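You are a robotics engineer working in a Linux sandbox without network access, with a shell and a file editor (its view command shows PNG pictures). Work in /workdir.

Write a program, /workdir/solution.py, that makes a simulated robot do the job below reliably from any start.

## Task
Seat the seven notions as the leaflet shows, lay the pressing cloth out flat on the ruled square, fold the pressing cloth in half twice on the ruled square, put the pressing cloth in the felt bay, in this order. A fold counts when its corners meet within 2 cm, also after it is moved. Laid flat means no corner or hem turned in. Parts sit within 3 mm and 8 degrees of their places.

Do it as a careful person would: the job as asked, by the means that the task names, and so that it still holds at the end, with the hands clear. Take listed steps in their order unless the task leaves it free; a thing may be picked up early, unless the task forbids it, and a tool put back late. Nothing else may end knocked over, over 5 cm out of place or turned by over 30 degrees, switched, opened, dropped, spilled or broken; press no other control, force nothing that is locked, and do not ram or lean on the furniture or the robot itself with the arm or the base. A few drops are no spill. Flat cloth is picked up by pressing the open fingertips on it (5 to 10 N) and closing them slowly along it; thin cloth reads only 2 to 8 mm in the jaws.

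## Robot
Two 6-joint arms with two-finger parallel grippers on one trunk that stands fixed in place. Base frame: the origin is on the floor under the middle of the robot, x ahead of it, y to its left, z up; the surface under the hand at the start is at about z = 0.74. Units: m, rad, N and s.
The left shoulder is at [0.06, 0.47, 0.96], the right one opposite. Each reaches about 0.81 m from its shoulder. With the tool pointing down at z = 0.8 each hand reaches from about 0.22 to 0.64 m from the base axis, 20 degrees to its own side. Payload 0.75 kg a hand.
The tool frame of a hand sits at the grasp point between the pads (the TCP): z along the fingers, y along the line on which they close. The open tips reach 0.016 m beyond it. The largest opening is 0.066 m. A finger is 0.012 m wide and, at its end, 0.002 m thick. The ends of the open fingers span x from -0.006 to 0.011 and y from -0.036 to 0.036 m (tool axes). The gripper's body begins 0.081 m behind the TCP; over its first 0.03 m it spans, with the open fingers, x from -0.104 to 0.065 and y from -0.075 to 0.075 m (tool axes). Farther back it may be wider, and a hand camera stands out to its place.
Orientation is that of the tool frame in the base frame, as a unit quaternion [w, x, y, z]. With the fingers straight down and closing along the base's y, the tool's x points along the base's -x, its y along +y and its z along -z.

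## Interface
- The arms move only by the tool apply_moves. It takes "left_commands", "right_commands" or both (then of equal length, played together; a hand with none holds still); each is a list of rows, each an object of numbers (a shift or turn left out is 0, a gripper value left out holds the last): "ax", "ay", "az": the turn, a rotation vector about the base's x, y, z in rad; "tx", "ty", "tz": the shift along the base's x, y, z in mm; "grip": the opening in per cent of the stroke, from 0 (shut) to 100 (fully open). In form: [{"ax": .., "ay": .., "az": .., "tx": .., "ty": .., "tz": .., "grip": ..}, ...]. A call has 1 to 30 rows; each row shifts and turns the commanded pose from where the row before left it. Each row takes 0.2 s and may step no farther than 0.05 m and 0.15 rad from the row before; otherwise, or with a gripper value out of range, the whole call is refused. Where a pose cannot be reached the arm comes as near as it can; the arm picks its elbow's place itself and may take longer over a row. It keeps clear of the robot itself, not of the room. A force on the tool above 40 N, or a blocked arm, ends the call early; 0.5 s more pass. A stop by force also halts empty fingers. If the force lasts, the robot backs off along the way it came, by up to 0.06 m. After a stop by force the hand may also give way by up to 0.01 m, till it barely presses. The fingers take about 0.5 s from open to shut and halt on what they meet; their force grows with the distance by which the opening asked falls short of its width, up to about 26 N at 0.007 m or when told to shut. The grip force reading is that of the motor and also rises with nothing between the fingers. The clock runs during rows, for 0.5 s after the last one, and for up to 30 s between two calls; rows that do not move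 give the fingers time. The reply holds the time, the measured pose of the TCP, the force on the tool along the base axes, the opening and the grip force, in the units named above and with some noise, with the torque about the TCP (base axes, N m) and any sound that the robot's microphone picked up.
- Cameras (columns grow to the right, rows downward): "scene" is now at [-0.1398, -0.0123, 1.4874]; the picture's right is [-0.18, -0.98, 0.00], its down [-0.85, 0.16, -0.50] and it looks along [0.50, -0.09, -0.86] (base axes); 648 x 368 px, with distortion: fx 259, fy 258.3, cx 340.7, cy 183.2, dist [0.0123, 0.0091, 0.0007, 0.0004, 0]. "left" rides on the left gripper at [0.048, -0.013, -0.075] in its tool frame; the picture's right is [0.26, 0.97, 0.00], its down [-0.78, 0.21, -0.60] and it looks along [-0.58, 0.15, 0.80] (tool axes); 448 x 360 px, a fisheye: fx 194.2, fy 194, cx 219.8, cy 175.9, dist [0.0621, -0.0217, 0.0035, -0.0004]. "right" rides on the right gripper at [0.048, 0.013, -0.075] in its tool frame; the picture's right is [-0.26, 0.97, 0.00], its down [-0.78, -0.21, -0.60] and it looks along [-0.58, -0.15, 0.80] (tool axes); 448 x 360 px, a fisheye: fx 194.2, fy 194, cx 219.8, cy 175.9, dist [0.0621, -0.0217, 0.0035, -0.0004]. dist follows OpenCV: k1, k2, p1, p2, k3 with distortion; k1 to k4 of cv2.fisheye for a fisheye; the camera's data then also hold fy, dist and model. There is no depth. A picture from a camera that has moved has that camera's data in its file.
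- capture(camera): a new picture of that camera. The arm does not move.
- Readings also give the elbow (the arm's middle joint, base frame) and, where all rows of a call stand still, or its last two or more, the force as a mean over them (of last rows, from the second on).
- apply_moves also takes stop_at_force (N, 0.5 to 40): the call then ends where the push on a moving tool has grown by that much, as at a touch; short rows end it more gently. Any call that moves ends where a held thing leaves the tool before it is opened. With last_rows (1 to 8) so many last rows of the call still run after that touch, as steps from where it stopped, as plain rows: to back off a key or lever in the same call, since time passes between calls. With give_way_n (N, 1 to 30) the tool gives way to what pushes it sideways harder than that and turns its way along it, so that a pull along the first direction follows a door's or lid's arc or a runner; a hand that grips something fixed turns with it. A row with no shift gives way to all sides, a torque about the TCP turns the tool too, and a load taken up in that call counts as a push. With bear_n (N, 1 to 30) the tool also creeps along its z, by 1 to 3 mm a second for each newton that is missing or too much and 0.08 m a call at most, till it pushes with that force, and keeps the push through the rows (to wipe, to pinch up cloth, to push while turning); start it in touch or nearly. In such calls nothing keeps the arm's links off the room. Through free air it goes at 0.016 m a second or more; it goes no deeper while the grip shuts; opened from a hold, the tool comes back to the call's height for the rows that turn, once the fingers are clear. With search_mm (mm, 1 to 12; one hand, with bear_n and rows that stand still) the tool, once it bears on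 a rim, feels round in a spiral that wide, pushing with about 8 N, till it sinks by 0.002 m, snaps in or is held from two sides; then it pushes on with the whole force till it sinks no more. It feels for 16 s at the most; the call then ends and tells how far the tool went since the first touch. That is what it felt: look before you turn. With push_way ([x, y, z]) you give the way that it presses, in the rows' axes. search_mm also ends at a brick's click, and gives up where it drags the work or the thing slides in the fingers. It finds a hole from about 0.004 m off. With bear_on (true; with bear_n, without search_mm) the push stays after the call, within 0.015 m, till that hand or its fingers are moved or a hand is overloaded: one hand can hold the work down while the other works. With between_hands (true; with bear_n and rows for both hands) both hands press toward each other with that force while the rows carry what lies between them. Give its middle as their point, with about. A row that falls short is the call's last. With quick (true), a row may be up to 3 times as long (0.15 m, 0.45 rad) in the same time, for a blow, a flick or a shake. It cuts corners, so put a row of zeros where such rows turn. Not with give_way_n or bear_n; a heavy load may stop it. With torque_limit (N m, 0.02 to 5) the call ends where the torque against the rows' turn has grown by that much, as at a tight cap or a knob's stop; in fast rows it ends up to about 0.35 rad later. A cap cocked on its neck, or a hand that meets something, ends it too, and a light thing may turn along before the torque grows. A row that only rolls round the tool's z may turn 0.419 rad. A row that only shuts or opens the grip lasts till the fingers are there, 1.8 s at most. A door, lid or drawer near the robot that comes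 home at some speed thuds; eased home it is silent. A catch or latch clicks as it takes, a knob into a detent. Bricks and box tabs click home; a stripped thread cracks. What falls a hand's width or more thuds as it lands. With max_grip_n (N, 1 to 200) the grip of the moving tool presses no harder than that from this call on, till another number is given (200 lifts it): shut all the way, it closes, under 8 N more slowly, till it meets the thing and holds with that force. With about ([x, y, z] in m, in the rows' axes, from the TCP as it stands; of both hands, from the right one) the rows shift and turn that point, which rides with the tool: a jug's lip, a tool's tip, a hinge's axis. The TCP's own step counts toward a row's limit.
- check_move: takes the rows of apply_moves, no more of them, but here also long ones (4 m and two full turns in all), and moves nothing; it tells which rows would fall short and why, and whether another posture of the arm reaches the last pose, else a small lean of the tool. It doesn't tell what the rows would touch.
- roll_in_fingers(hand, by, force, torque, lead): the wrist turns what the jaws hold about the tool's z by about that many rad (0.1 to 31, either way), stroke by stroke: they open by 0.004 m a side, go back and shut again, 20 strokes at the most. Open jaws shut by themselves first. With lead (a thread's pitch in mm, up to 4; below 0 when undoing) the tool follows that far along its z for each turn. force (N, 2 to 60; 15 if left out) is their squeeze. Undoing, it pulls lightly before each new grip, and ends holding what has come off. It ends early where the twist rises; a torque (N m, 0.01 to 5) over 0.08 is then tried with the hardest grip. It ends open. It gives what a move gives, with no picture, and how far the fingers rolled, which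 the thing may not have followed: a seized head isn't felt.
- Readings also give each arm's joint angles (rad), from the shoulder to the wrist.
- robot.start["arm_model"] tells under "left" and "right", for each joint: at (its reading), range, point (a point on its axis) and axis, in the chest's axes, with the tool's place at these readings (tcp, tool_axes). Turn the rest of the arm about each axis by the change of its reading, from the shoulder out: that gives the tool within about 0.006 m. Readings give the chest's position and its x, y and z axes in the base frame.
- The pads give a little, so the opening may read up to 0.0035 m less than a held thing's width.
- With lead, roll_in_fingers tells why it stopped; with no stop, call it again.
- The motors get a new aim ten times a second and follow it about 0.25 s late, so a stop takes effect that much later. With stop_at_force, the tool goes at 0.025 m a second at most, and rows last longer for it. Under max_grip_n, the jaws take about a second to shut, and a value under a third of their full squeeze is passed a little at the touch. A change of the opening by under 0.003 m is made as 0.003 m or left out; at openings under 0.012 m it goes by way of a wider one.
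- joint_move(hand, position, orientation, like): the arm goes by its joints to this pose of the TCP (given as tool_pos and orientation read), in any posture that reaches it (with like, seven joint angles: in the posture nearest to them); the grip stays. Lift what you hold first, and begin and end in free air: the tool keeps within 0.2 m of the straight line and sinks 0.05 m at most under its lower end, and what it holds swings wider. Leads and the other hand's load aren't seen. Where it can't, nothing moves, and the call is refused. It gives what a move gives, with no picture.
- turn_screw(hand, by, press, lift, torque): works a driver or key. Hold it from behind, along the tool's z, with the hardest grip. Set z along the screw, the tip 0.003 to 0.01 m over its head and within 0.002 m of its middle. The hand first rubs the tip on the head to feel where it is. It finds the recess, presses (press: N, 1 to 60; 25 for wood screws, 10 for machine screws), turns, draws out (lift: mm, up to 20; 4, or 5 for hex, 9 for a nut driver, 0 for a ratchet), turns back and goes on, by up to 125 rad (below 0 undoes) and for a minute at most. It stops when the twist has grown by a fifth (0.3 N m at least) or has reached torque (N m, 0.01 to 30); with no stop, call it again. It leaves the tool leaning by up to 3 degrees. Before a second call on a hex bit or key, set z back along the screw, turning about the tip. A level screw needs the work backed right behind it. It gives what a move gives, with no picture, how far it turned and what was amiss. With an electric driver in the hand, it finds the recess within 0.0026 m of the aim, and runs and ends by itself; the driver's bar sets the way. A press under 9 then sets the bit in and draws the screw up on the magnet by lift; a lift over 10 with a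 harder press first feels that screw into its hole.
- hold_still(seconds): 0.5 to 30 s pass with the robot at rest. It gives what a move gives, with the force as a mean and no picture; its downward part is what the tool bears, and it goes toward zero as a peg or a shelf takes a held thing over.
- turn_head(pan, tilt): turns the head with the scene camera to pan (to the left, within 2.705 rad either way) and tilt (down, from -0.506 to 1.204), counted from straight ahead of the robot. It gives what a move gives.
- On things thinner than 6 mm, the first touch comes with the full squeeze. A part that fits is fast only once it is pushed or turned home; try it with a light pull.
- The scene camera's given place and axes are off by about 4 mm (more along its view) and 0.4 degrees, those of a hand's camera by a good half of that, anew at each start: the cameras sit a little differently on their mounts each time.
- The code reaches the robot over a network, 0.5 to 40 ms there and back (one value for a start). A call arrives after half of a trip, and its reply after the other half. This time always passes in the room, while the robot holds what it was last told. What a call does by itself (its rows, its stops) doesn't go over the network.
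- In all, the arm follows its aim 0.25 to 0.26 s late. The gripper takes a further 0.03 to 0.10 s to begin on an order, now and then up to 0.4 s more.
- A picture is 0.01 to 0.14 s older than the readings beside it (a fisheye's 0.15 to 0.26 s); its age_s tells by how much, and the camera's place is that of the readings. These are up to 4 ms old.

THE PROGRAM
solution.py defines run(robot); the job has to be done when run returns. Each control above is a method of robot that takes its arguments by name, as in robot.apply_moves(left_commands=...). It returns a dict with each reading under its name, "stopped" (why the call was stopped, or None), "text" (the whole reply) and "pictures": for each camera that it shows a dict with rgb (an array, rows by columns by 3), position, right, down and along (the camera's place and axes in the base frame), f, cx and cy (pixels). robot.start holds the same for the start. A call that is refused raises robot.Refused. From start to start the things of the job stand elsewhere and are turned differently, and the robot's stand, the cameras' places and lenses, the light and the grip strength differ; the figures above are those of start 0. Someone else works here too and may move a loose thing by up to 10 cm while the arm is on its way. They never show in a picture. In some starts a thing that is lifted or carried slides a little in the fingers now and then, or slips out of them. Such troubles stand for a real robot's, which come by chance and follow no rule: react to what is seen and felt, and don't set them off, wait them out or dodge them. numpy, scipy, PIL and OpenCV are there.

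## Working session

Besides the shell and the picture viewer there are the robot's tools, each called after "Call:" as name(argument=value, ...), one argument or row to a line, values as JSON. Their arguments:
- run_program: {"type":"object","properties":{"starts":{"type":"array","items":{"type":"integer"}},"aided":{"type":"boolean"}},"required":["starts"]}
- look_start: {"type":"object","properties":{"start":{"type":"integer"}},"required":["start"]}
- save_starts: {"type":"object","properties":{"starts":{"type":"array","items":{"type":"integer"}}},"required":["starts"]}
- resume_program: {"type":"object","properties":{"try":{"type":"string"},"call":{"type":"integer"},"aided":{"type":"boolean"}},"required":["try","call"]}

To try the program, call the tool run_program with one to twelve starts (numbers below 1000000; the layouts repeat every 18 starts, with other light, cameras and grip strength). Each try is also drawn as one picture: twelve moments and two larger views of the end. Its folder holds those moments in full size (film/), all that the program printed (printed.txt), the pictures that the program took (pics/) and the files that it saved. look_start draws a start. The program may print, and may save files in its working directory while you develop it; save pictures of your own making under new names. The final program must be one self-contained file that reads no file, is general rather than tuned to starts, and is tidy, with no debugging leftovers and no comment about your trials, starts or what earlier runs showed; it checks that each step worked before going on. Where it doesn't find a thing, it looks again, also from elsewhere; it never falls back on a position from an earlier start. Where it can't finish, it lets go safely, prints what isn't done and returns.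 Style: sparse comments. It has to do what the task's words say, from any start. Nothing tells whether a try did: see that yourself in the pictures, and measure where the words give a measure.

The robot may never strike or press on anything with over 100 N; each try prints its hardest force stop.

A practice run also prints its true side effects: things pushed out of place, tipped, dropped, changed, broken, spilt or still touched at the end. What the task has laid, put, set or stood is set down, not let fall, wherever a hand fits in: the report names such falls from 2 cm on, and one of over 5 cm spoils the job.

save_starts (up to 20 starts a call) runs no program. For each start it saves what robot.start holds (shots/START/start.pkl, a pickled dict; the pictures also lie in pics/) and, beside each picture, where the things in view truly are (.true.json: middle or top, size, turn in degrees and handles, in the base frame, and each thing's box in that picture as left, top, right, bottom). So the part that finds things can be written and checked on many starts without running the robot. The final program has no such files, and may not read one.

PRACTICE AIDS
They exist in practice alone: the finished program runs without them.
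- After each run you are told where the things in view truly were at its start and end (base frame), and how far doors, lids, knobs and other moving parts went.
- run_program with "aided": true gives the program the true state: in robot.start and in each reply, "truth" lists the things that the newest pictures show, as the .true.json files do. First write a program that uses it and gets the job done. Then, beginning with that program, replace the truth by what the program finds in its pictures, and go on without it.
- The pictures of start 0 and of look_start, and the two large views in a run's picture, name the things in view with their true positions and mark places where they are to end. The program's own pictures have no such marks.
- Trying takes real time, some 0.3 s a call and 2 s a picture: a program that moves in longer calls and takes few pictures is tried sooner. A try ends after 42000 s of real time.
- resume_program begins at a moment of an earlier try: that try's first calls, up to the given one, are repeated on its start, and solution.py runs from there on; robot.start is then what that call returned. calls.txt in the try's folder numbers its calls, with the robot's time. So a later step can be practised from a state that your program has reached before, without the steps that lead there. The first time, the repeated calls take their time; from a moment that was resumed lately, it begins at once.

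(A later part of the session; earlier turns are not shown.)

View /workdir/view/a.png

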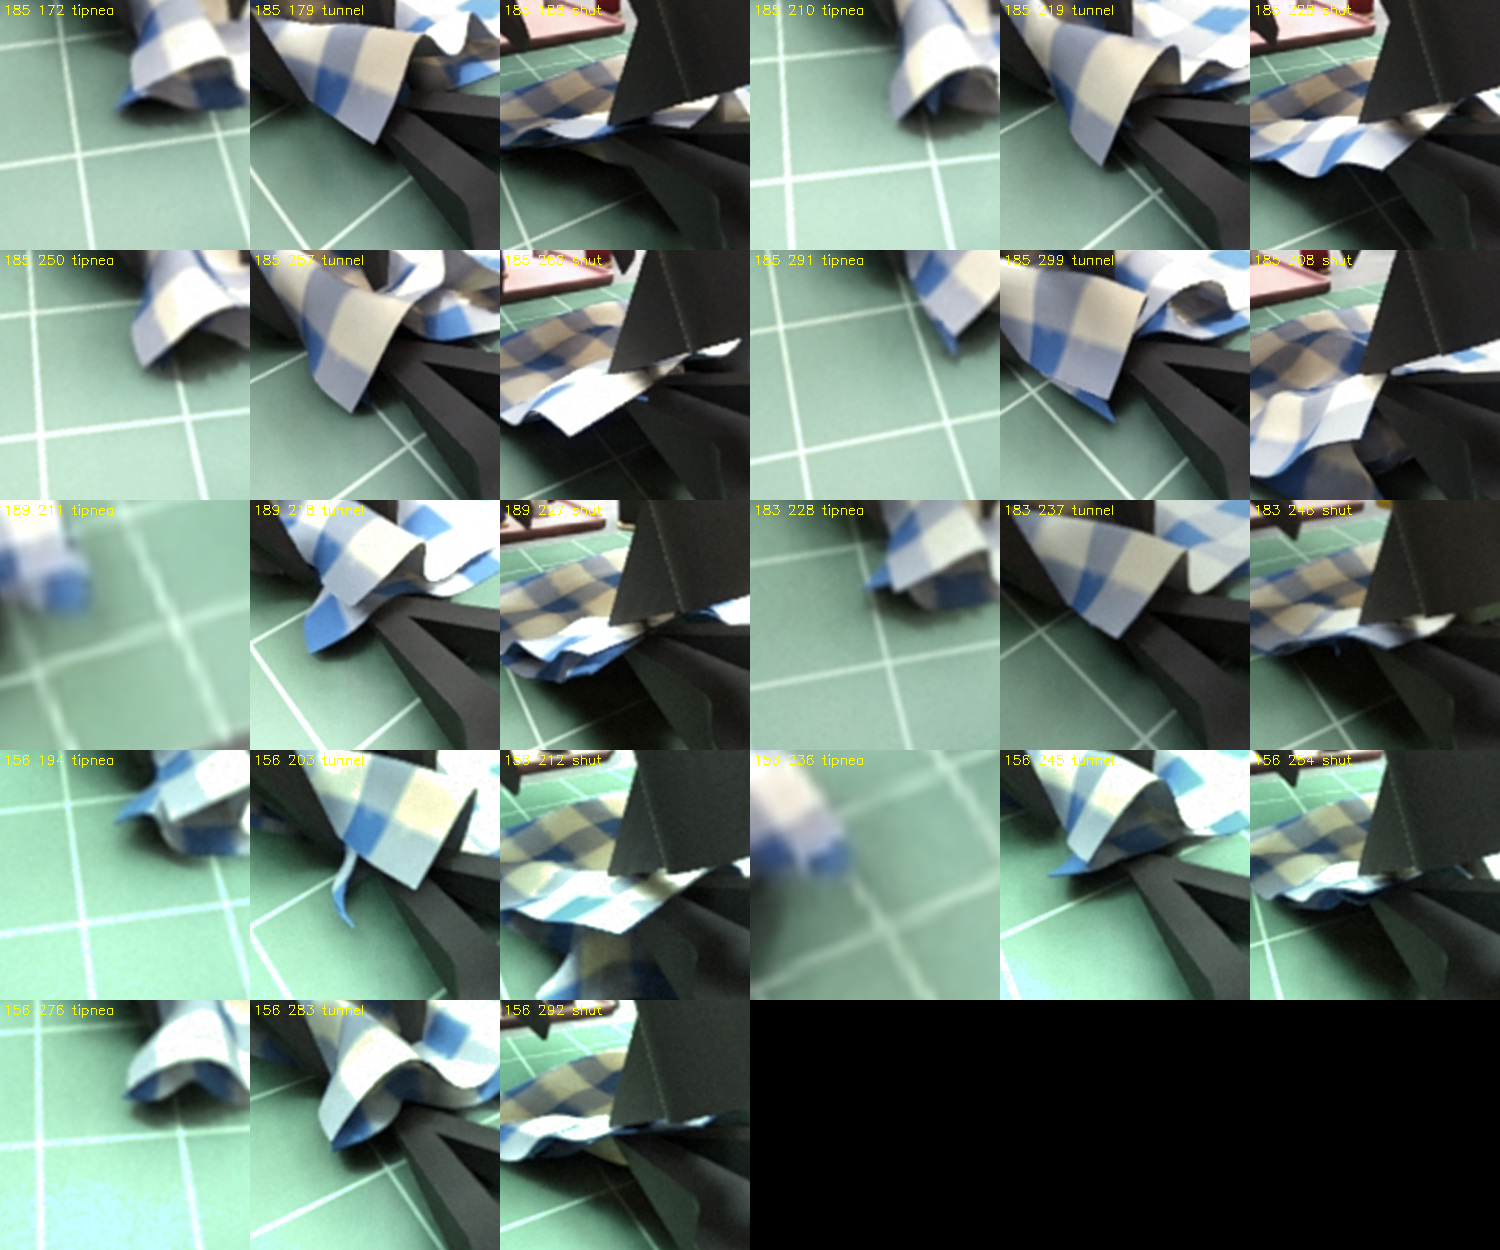

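```bash
cd /workdir; for s in 1000 1001 1002 1003 1004 1005 1006 1007 1008 1009 1010 1011; do echo "== $s $(wc -l < runs/227_start$s/calls.txt) $(tail -1 runs/227_start$s/calls.txt | cut -c1-60) :: $(cat runs/227_start$s/printed.txt | cut -c1-200)"; done; ls runs/227_start1000; cat cv.py
```

```text
== 1000 1722 1722 3188.4 s apply_moves :: Not done: folding the cloth and stowing it (no attempt left the cloth neatly folded in the bay).
== 1001 1562 1562 2885.2 s apply_moves :: Not done: folding the cloth and stowing it (no attempt left the cloth neatly folded in the bay).
== 1002 959 959 1579.0 s apply_moves :: Not done: folding the cloth and stowing it (the cloth could not be brought onto the ruled square).
== 1003 491 491 751.8 s apply_moves :: Not done: seating the notions, folding the cloth and stowing it (the tape measure could not be seated).
== 1004 804 804 1309.5 s apply_moves :: 
== 1005 833 833 1311.8 s apply_moves :: 
== 1006 403 403 680.2 s apply_moves :: Not done: seating the notions, folding the cloth and stowing it (the tape measure could not be seated).
== 1007 1085 1085 1897.2 s apply_moves :: 
== 1008 760 760 1251.2 s apply_moves :: 
== 1009 1535 1535 2694.6 s apply_moves :: Not done: folding the cloth and stowing it (no attempt left the cloth neatly folded in the bay).
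== 1010 720 720 1192.6 s apply_moves :: 
== 1011 1869 1869 3373.2 s apply_moves :: Not done: folding the cloth and stowing it (no attempt left the cloth neatly folded in the bay).
calls.txt
film
film.png
pics
printed.txt
solution.py
from dev import *
import os
class FR:
    def __init__(s,pic): s.start=shot(201); s.pic=pic; s.rep=dict(s.start,stopped=None,text='')
    def turn_head(s,**k): return s.rep
    def hold_still(s,**k): return s.rep
    def capture(s,**k): return dict(pictures=dict(scene=s.pic))
def pics(run,cam=''): return sorted((int(os.path.basename(f).split('_')[0]),f) for f in glob.glob(f'/workdir/runs/{run}/pics/*{cam}.png'))
def rig_of(run):
    rig=Rig(FR(loadpic(pics(run,'scene')[1][1]))); calibrate_scene(rig); return rig
def scene_of(rig,f):
    v=View(loadpic(f),rig.gains['scene']); return v.placed(rig.scene_fix*v.pose)
if __name__=='__main__':
    ims=[]; px=int(sys.argv[3])
    for r in sys.argv[1].split(','):
        r,k=r.split(':'); a,b=map(int,k.split('-')); rig=rig_of(r); last=-9
        for n,f in pics(r,'scene')[2:]:
            if a<=n<=b and n>last+3:
                last=n; v=scene_of(rig,f); ch=find_checks(v,rig.mat); dy=-0.25 if ch is not None and ch[:,1].mean()<rig.mat.p[1]-0.2 else 0
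                plan=Plan(rig.mat.p[0]+np.array([-0.22,0.22]),rig.mat.p[1]+dy+np.array([-0.22,0.22]),0.44/px,TABLE+0.003)
                ims.append(label((plan.draw(v)*0.9)[:px,:px][::-1,::-1],f'{r[-2:]} {n}'))
    show('a',montage(ims,int(sys.argv[2]),1.0))
```

```bash
cd /workdir; diff bak_src_227/h_fold.py src/h_fold.py; cat src/b_robot.py | sed -n 95,307p
```

```text
1c1
< TWO_LAYERS = 0.0005
---
> BITE = 0.057
100,101c100,101
< def pinch_edge(rig, spots, bite, shut, lean, load, thickness):
<     """Closes on hems from outside while the finger on the cloth stays put, which keeps the layers together.
---
> def pinch_edge(rig, arm, hem, inward, lean, shut, thickness):
>     """Closes on a hem from outside while the finger on the cloth stays put, which arches all layers together.
103,104c103
<     spots gives each hand its point on the hem, the direction into the cloth and its yaw. The hand tilts by the
<     thickness of the layers, so that the outer finger skims the mat, and less if that finger sticks.
---
>     The hand tilts by their thickness, so that the outer finger skims the mat, and less if that finger sticks.
106,108c105,106
<     def at(arm, width):
<         p, inward, yaw = spots[arm]
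<         p = at_height(p, TABLE + thickness / 2) + inward * (bite + 0.004 * (1 - width / OPENING) - width / 2)
---
>     def at(width):
>         p = at_height(hem, TABLE + thickness / 2) + inward * (BITE + 0.004 * (1 - width / OPENING) - width / 2)
110c108
<         return Pose(p - tilt @ p, tilt) * touching(p, yaw, lean)
---
>         return Pose(p - tilt @ p, tilt) * touching(p, bearing(inward) - arm.side * np.pi / 2, lean)
112,116c110,112
<     poses = {arm: at(arm, OPENING) for arm in spots}
<     hover(rig, poses)
<     for arm in spots:
<         look_on_mat(rig, arm)
<     if not press(rig, poses, dict.fromkeys(spots, OPENING), load):
---
>     hover(rig, {arm: at(OPENING)})
>     look_on_mat(rig, arm)
>     if not press(rig, {arm: at(OPENING)}, {arm: OPENING}, 4.0):
119,121c115,116
<         width = max(arm.width for arm in spots)
<         widths = np.linspace(width, shut, int(abs(width - shut) / 0.004) + 2)[1:]
<         if rig.play({arm: [at(arm, width) for width in widths] for arm in spots}, dict.fromkeys(spots, widths), load, stop_at_force=20):
---
>         widths = np.linspace(arm.width, shut, int(abs(arm.width - shut) / 0.004) + 2)[1:]
>         if rig.play({arm: [at(width) for width in widths]}, {arm: widths}, 4.0, stop_at_force=20):
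160,178c155,173
<     def under(self, edges, depth, z):
<         return {arm: self.leaning(arm, edges[arm] + depth * way + UP * z, self.LEANS[arm.name], OPENING)
<                 for arm, way in self.inward.items()}
< 
<     def scoop(self, edges, entry):
<         """The hands stand still as they shut, so that the lower finger lifts the layers and the upper one drags none."""
<         rig = self.rig
<         rig.move(self.under(edges, -0.016, 0.009), 0.02)
<         rig.settle(self.under(edges, -0.01, entry[0][1] + 0.0005), 0.001)
<         for depth, z in entry:
<             rig.move(self.under(edges, depth, z), 0.003)
<         rig.grip(dict.fromkeys(edges, 0.0), 14)
<         rig.grip(dict.fromkeys(edges, 0.0))
< 
<     def give_up(self):
<         self.rig.move({arm: self.leaning(arm, at_height(tip_of(arm), TABLE + 0.009), self.SHUT_LEAN) for arm in self.inward}, 0.008)
<         self.rig.let_go(self.inward, 0.016, 2)
<         self.rig.move({arm: [arm.pose.shifted(UP * z - way * out) for out, z in ((0.035, 0.004), (0.04, 0.07))]
<                        for arm, way in self.inward.items()}, 0.008)
---
>     def under(self, arm, edge, depth, z=0.0):
>         return {arm: self.leaning(arm, at_height(edge, TABLE + z) + depth * self.inward[arm], self.LEANS[arm.name], OPENING)}
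> 
>     def slip_under(self, arm, edge, depths):
>         self.rig.move(self.under(arm, edge, -0.016, 0.009), 0.02)
>         self.rig.settle(self.under(arm, edge, -0.01, 0.0025), 0.001)
>         for depth in depths:
>             self.rig.move(self.under(arm, edge, depth, 0.002), 0.003)
> 
>     def shut(self, arm):
>         """The hand stands still, so that the lower finger lifts the layers and the upper one drags none."""
>         self.rig.grip({arm: 0.0}, int(arm.width / 0.005) + 1)
>         self.rig.grip({arm: 0.0})
> 
>     def give_up(self, *arms):
>         self.rig.move({arm: self.leaning(arm, at_height(tip_of(arm), TABLE + 0.009), self.SHUT_LEAN) for arm in arms}, 0.008)
>         self.rig.let_go(arms, 0.016, 2)
>         self.rig.move({arm: [arm.pose.shifted(UP * z - self.inward[arm] * out) for out, z in ((0.035, 0.004), (0.04, 0.07))]
>                        for arm in arms}, 0.008)
185,187d179
<     ENTRY = [(0.003, 0.002), (0.016, 0.002)]
<     BITE = 0.057
<     ARCH = 0.024
190,214c182,219
<     def raise_end(self, near):
<         """Arches the end, which then stays clear of the mat."""
<         rig = self.rig
<         spots = {arm: (near[arm] + 0.014 * way, self.ahead, bearing(way)) for arm, way in self.inward.items()}
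<         pinch_edge(rig, spots, self.BITE, self.ARCH, 0.55, 4.0, TWO_LAYERS)
<         rig.move({arm: arm.pose.shifted(UP * 0.004) for arm in rig.arms}, 0.004)
<         rig.let_go(rig.arms, self.ARCH + 0.02, 2)
<         lift(rig, *rig.arms)
< 
<     def take(self, near):
<         edges = {arm: p + (0.014 + self.FROM_END) * self.ahead for arm, p in near.items()}
<         hover(self.rig, self.under(edges, -0.02, 0))
<         for arm, way in self.inward.items():
<             tip = close_map(self.rig, arm).outermost(edges[arm] - self.FROM_END * self.ahead, unit(2 * self.ahead + way), 0.04)
<             if tip is None:
<                 return False
<             edges[arm] = at_height(tip - 0.003 * way, TABLE) + self.FROM_END * self.ahead
<         self.scoop(edges, self.ENTRY)
<         return True
< 
<     def is_held(self):
<         """Whether the left hand has the fold and the right one two flat layers, neither fewer nor a bunch."""
<         rig = self.rig
<         leeway = 0.00025 if rig.spoilt_grips < 3 else 0.00035
<         return 0.0016 < rig.left.width < 0.012 and abs(rig.right.width - 0.002) < leeway
---
>     def tip_near(self, arm, p):
>         return close_map(self.rig, arm).outermost(p, unit(2 * self.ahead + self.inward[arm]), 0.04)
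> 
>     def leave_arch(self):
>         rig, arm = self.rig, self.rig.left
>         rig.move({arm: arm.pose.shifted(UP * 0.004)}, 0.004)
>         rig.let_go([arm], 0.046, 2)
>         rig.move({arm: arm.pose.shifted(UP * 0.05 - 0.03 * self.inward[arm])}, 0.02)
> 
>     def take_hems(self, corner):
>         """The right finger goes under both loose layers while the left hand holds them in an arch."""
>         rig, arm, way = self.rig, self.rig.right, self.inward[self.rig.right]
>         hover(rig, self.under(arm, corner + 0.045 * self.ahead, -0.04))
>         for thickness in (0.001, 0.002, 0.003):
>             pinch_edge(rig, rig.left, corner + 0.035 * way, self.ahead, 0.8, 0.036, thickness)
>             tip = self.tip_near(arm, corner + 0.014 * self.ahead)
>             if tip is not None and (tip - corner) @ self.ahead > 0.007:
>                 self.slip_under(arm, tip + 0.018 * self.ahead, [0.012])
>                 rig.grip({arm: 0.044}, 5)
>                 self.leave_arch()
>                 self.shut(arm)
>                 return True
>             self.leave_arch()
>         return False
> 
>     def take_fold(self, corner):
>         """An arch leaves the fold's end clear of the mat."""
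>         rig, arm = self.rig, self.rig.left
>         pinch_edge(rig, arm, corner + 0.014 * self.inward[arm], self.ahead, 0.55, 0.024, 0.0005)
>         self.leave_arch()
>         hover(rig, self.under(arm, corner + 0.035 * self.ahead, -0.02))
>         tip = self.tip_near(arm, corner + 0.014 * self.ahead)
>         self.slip_under(arm, (corner if tip is None else tip) + self.FROM_END * self.ahead, [0, 0.013])
>         self.shut(arm)
> 
>     def holds(self, arm):
>         """Whether the left hand has the fold, or the right one two flat layers, neither fewer nor a bunch."""
>         return 0.0016 < arm.width < 0.012 if arm is self.rig.left else 0.00175 < arm.width < 0.00245
282,283c287,290
<     page.raise_end(near)
<     if not page.take(near):
---
>     if not page.take_hems(near[rig.right]):
>         return False
>     if not page.holds(rig.right):
>         page.give_up(rig.right)
284a292
>     page.take_fold(near[rig.left])
286,291c294,298
<     if page.is_held():
<         rig.folded_side, rig.spoilt_grips = -ahead, 0
<         return page.turn_onto(ends)
<     rig.spoilt_grips += 1
<     page.give_up()
<     return False
---
>     if not all(map(page.holds, rig.arms)):
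>         page.give_up(*rig.arms)
>         return False
>     rig.folded_side = -ahead
>     return page.turn_onto(ends)

    def solve(self, goal, q, forward=None):
        forward = forward or self.true
        for _ in range(12):
            miss = forward(q).twist_to(goal)
            if length(miss) < 2e-5:
                break
            J = self.nominal(q)[1]
            q = q + np.clip(np.linalg.solve(J.T @ J + 1e-5 * np.eye(6), J.T @ miss), -0.4, 0.4)
        return q

    def learn(self, twist, info):
        slope = np.stack([self.pose.twist_to(self.true(self.q, self.errors + 1e-5 * e)) / 1e-5
                          for e in np.eye(len(self.errors))], 1)
        info = info @ np.linalg.inv(np.eye(6) + np.diag([0.0005 ** 2] * 3 + [0.002 ** 2] * 3) @ info)
        self.doubt = np.linalg.inv(np.linalg.inv(self.doubt) + slope.T @ info @ slope)
        self.errors = self.errors + self.doubt @ slope.T @ info @ twist
        self.doubt += np.diag((ARM_SPREAD / 50) ** 2)
        self.pose = self.true(self.q)

    def outward(self, p):
        return bearing(np.asarray(p)[:2] - self.shoulder[:2])

    def lean_to_reach(self, p, limit=REACH):
        """The least outward lean with which the pads get to p."""
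        way = heading(self.outward(p))
        for angle in np.radians(np.arange(0, 90, 1.0)):
            if length(p - 0.2 * (way * np.sin(angle) - UP * np.cos(angle)) - self.shoulder) < limit:
                break
        return way[:2] * angle

    def over(self, p, yaw=None):
        p = np.array(p, float)
        return Pose(p, tool_axes(self.outward(p) if yaw is None else yaw, self.lean_to_reach(p)))

    def reaches(self, pose, limit=REACH + 0.008):
        return length(pose([0, 0, -0.2]) - self.shoulder) < limit

    def between(self, a, b, part):
        (yaw_a, lean_a), (yaw_b, lean_b) = yaw_and_lean(a.R), yaw_and_lean(b.R)
        yaw_a, yaw_b = (self.outward(p) + wrap(yaw - self.outward(p)) for p, yaw in ((a.p, yaw_a), (b.p, yaw_b)))
        return Pose(a.p + (b.p - a.p) * part, tool_axes(yaw_a + (yaw_b - yaw_a) * part, lean_a + (lean_b - lean_a) * part))

    def rows(self, poses, loads):
        """Rows through these poses that press down with these loads and allow for friction in the joints and below."""
        rows, q, slack = [], self.q, self.slack
        last = self.nominal(q + slack + self.strain)[0]
        for pose, before, load in zip(poses, poses[:1] + poses, loads):
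            ahead = self.solve(pose, q)
            slack = np.clip(slack + np.clip(8 * (ahead - q), -1.2 * PLAY, 1.2 * PLAY), -PLAY, PLAY)
            J = self.nominal(ahead)[1][:3]
            way = (pose.p - before.p) * [1, 1, 0]
            self.strain = load * (DRAG * way / max(length(way), 0.002) - UP) @ J / STIFFNESS
            q, command = ahead, self.nominal(ahead + slack + self.strain)[0]
            step = last.twist_to(command)
            step /= max(1, length(step[:3]) / 0.049, length(step[3:]) / 0.148)
            last = last.nudged(step)
            rows.append(dict(zip(("tx", "ty", "tz", "ax", "ay", "az"), map(float, step * [1e3, 1e3, 1e3, 1, 1, 1]))))
        return rows, q + slack


class Rig:
    def __init__(self, robot):
        self.robot = robot
        self.left, self.right = self.arms = [Arm(name, robot.start) for name in ("left", "right")]
        self.scene_fix = Pose(np.zeros(3), np.eye(3))
        self.gains = {camera: np.ones(3) for camera in ("scene", "left", "right")}
        self.mat = self.tray = None
        self.fixtures = []
        self.cloth_y, self.free = 0.0, (-1, 1)
        self.folded_side = self.tucked_corner = self.top_checks = self.bottom_corner = None

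    def take(self, reply):
        for arm in self.arms:
            arm.read(reply)
            if reply["stopped"]:
                arm.slack, arm.strain = np.zeros(6), np.zeros(6)
        self.reply = reply
        return not reply["stopped"] and "out of reach" not in reply["text"]

    def play(self, paths, grips=None, loads=0.0, **options):
        """Runs one pose a row for each arm; False if the call stopped or fell short.

        Cloth that shifts between moving fingers stops a call as if it had been lost, so the rows then go on.
        """
        first, count = 0, len(next(iter(paths.values())))
        while first < count:
            commands, aims = {}, {}
            for arm, poses in paths.items():
                rows, aims[arm] = arm.rows(poses[first:first + 30], np.broadcast_to(loads, count)[first:])
                if grips and arm in grips:
                    for row, width in zip(rows, np.broadcast_to(grips[arm], count)[first:]):
                        row["grip"] = float(np.clip(100 * width / OPENING, 0, 100))
                commands[arm.name + "_commands"] = rows
            done = self.take(self.robot.apply_moves(**commands, **options))
            for arm, aim in aims.items():
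                arm.slack, arm.strain = np.clip(aim - arm.q, -PLAY, PLAY) * done, arm.strain * done
            shifted = grips and re.search(r"row (\d+).*held thing left", self.reply["stopped"] or "")
            if not (done or shifted):
                if "other arm" in self.reply["text"]:
                    self.part()
                return False
            first += 30 if done else int(shifted[1])
        return True

    def part(self):
        """Frees hands that are in each other's way."""
        x, y, _ = 8 * unit(at_height(self.left.pose([0, 0, -0.12]) - self.right.pose([0, 0, -0.12]), 0))
        self.take(self.robot.apply_moves(**{arm.name + "_commands": [{"tx": float(arm.side * x), "ty": float(arm.side * y), "tz": 2.0}] * 3
                                            for arm in self.arms}))

    def move(self, routes, step=0.03, grips=None, **options):
        """Takes the arms together along lists of waypoints, easing in and out."""
        routes = {arm: [arm.pose] + (route if isinstance(route, list) else [route]) for arm, route in routes.items()}
        legs = []
        for i in range(len(next(iter(routes.values()))) - 1):
            size = 1e-4
            for arm, route in routes.items():
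                swing = 4 * length(route[i].twist_to(arm.between(route[i], route[i + 1], 0.25))[3:])
                size = max(size, length(route[i + 1].p - route[i].p) / step, swing / min(0.11, 8 * step))
            legs.append(size)
        marks = np.r_[0, np.cumsum(legs)]
        speeds = np.ones(int(np.ceil(marks[-1])))
        if marks[-1] * step > 0.012 and step > 0.006:
            speeds = np.r_[0.4, speeds, 0.5, 0.2, 0.05]
        places = np.interp(np.cumsum(speeds) / speeds.sum() * marks[-1], marks, np.arange(len(marks)))
        paths = {arm: [arm.between(route[i], route[i + 1], t - i) for t in places for i in [min(int(t), len(legs) - 1)]]
                 for arm, route in routes.items()}
        return self.play(paths, grips, **options)

    def settle(self, goals, within=0.0015, tries=4):
        for _ in range(tries):
            misses = {arm: arm.pose.twist_to(goal) for arm, goal in goals.items()}
            off = {arm: goals[arm] for arm, miss in misses.items() if length(miss[:3]) > within or length(miss[3:]) > 0.015}
            if not off:
                return True
            if not self.move(off, step=0.01):
                return False
        return False

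    def go(self, arm, route, step=0.03, width=None, within=0.004):
        route = route if isinstance(route, list) else [route]
        done = self.move({arm: route}, step, None if width is None else {arm: width})
        if done:
            self.settle({arm: route[-1]}, within)
        return done

    def grip(self, widths, rows=1, **options):
        """Takes the fingers to these openings, evenly over the rows."""
        commands = {arm.name + "_commands": [{"grip": float(np.clip(100 * w / OPENING, 0, 100))}
                                             for w in np.linspace(arm.width, width, rows + 1)[1:]]
                    for arm, width in widths.items()}
        return self.take(self.robot.apply_moves(**commands, **options))

    def let_go(self, arms, width, rows=3):
        for _ in range(3):
            self.grip({arm: width for arm in arms}, rows)
            if all(arm.width > width - 0.004 for arm in arms):
                return

    def pause(self, seconds=0.5):
        self.take(self.robot.hold_still(seconds=seconds))

    def look(self, arm):
        self.pause()
        view = View(self.robot.capture(camera=arm.name)["pictures"][arm.name], self.gains[arm.name])
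        view.mount = (arm.reading.inverse() * view.pose).shifted(-PAD - arm.mount_error)
        view.opening = arm.width
        return view.placed(arm.pose * view.mount)

    def scene(self):
        view = View(self.robot.capture(camera="scene")["pictures"]["scene"], self.gains["scene"])
        return view.placed(self.scene_fix * view.pose)

    def park(self, *arms):
        rests = {arm: arm.over([0.33, arm.side * 0.5, 1.02], 0.0) for arm in arms}
        routes = {arm: [arm.pose.shifted(UP * np.clip(0.9 - arm.pose.p[2], 0, 0.2)), rest]
                  for arm, rest in rests.items() if length(rest.p - arm.pose.p) > 0.03}
        if routes:
            self.move(routes, step=0.035)
        for arm in routes:
            q = arm.solve(rests[arm], arm.zero)
            if np.abs(q - arm.q).max() > 0.5 and arm.pose.p[2] > 0.88:
                self.unwind(arm, q)

    def unwind(self, arm, q):
        """Takes an arm that has got into another posture back to these joint angles."""
        pose = arm.nominal(q)[0]
        with contextlib.suppress(self.robot.Refused):
            self.take(self.robot.joint_move(hand=arm.name, position=pose.p.tolist(), like=np.insert(q, 2, 0).tolist(),
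                                            orientation=np.roll(Rotation.from_matrix(pose.R).as_quat(), 1).tolist()))

    def make_way(self, arm):
        self.park(*(other for other in self.arms if other is not arm))


def tip_of(arm):
    return arm.pose([0, 0, TIP])


def fingers_offset(view):
    """How far the open fingers lie from where the camera's given mount puts them."""
    curves = []
    for side in (1, -1):
        corners = FINGER_OUTLINE * [1, side, 1] - PAD
        for a, b, count in zip(corners, corners[1:], (14, 6, 14)):
            ends = [a + (b - a) * 0.15, b - (b - a) * 0.15]
            curves.append(segment(*ends[::-side], count))
    points, along = joined(curves)
    view, grey = view.placed(view.mount), view.rgb.mean(-1) / 255
    fit = Fit(lambda x: (view.project(points + x), view.project(points + x + 1e-4 * along)),
              lambda uv: rise(sample(grey, uv)), [0.003] * 3, [12, 8, 4, 2], least=0.08)
    return fit.x if fit.good.mean() > 0.7 else None
```

```bash
cd /workdir; python3 cv.py 227_start1000:500-1722 12 130
```

```text
(no output)
```

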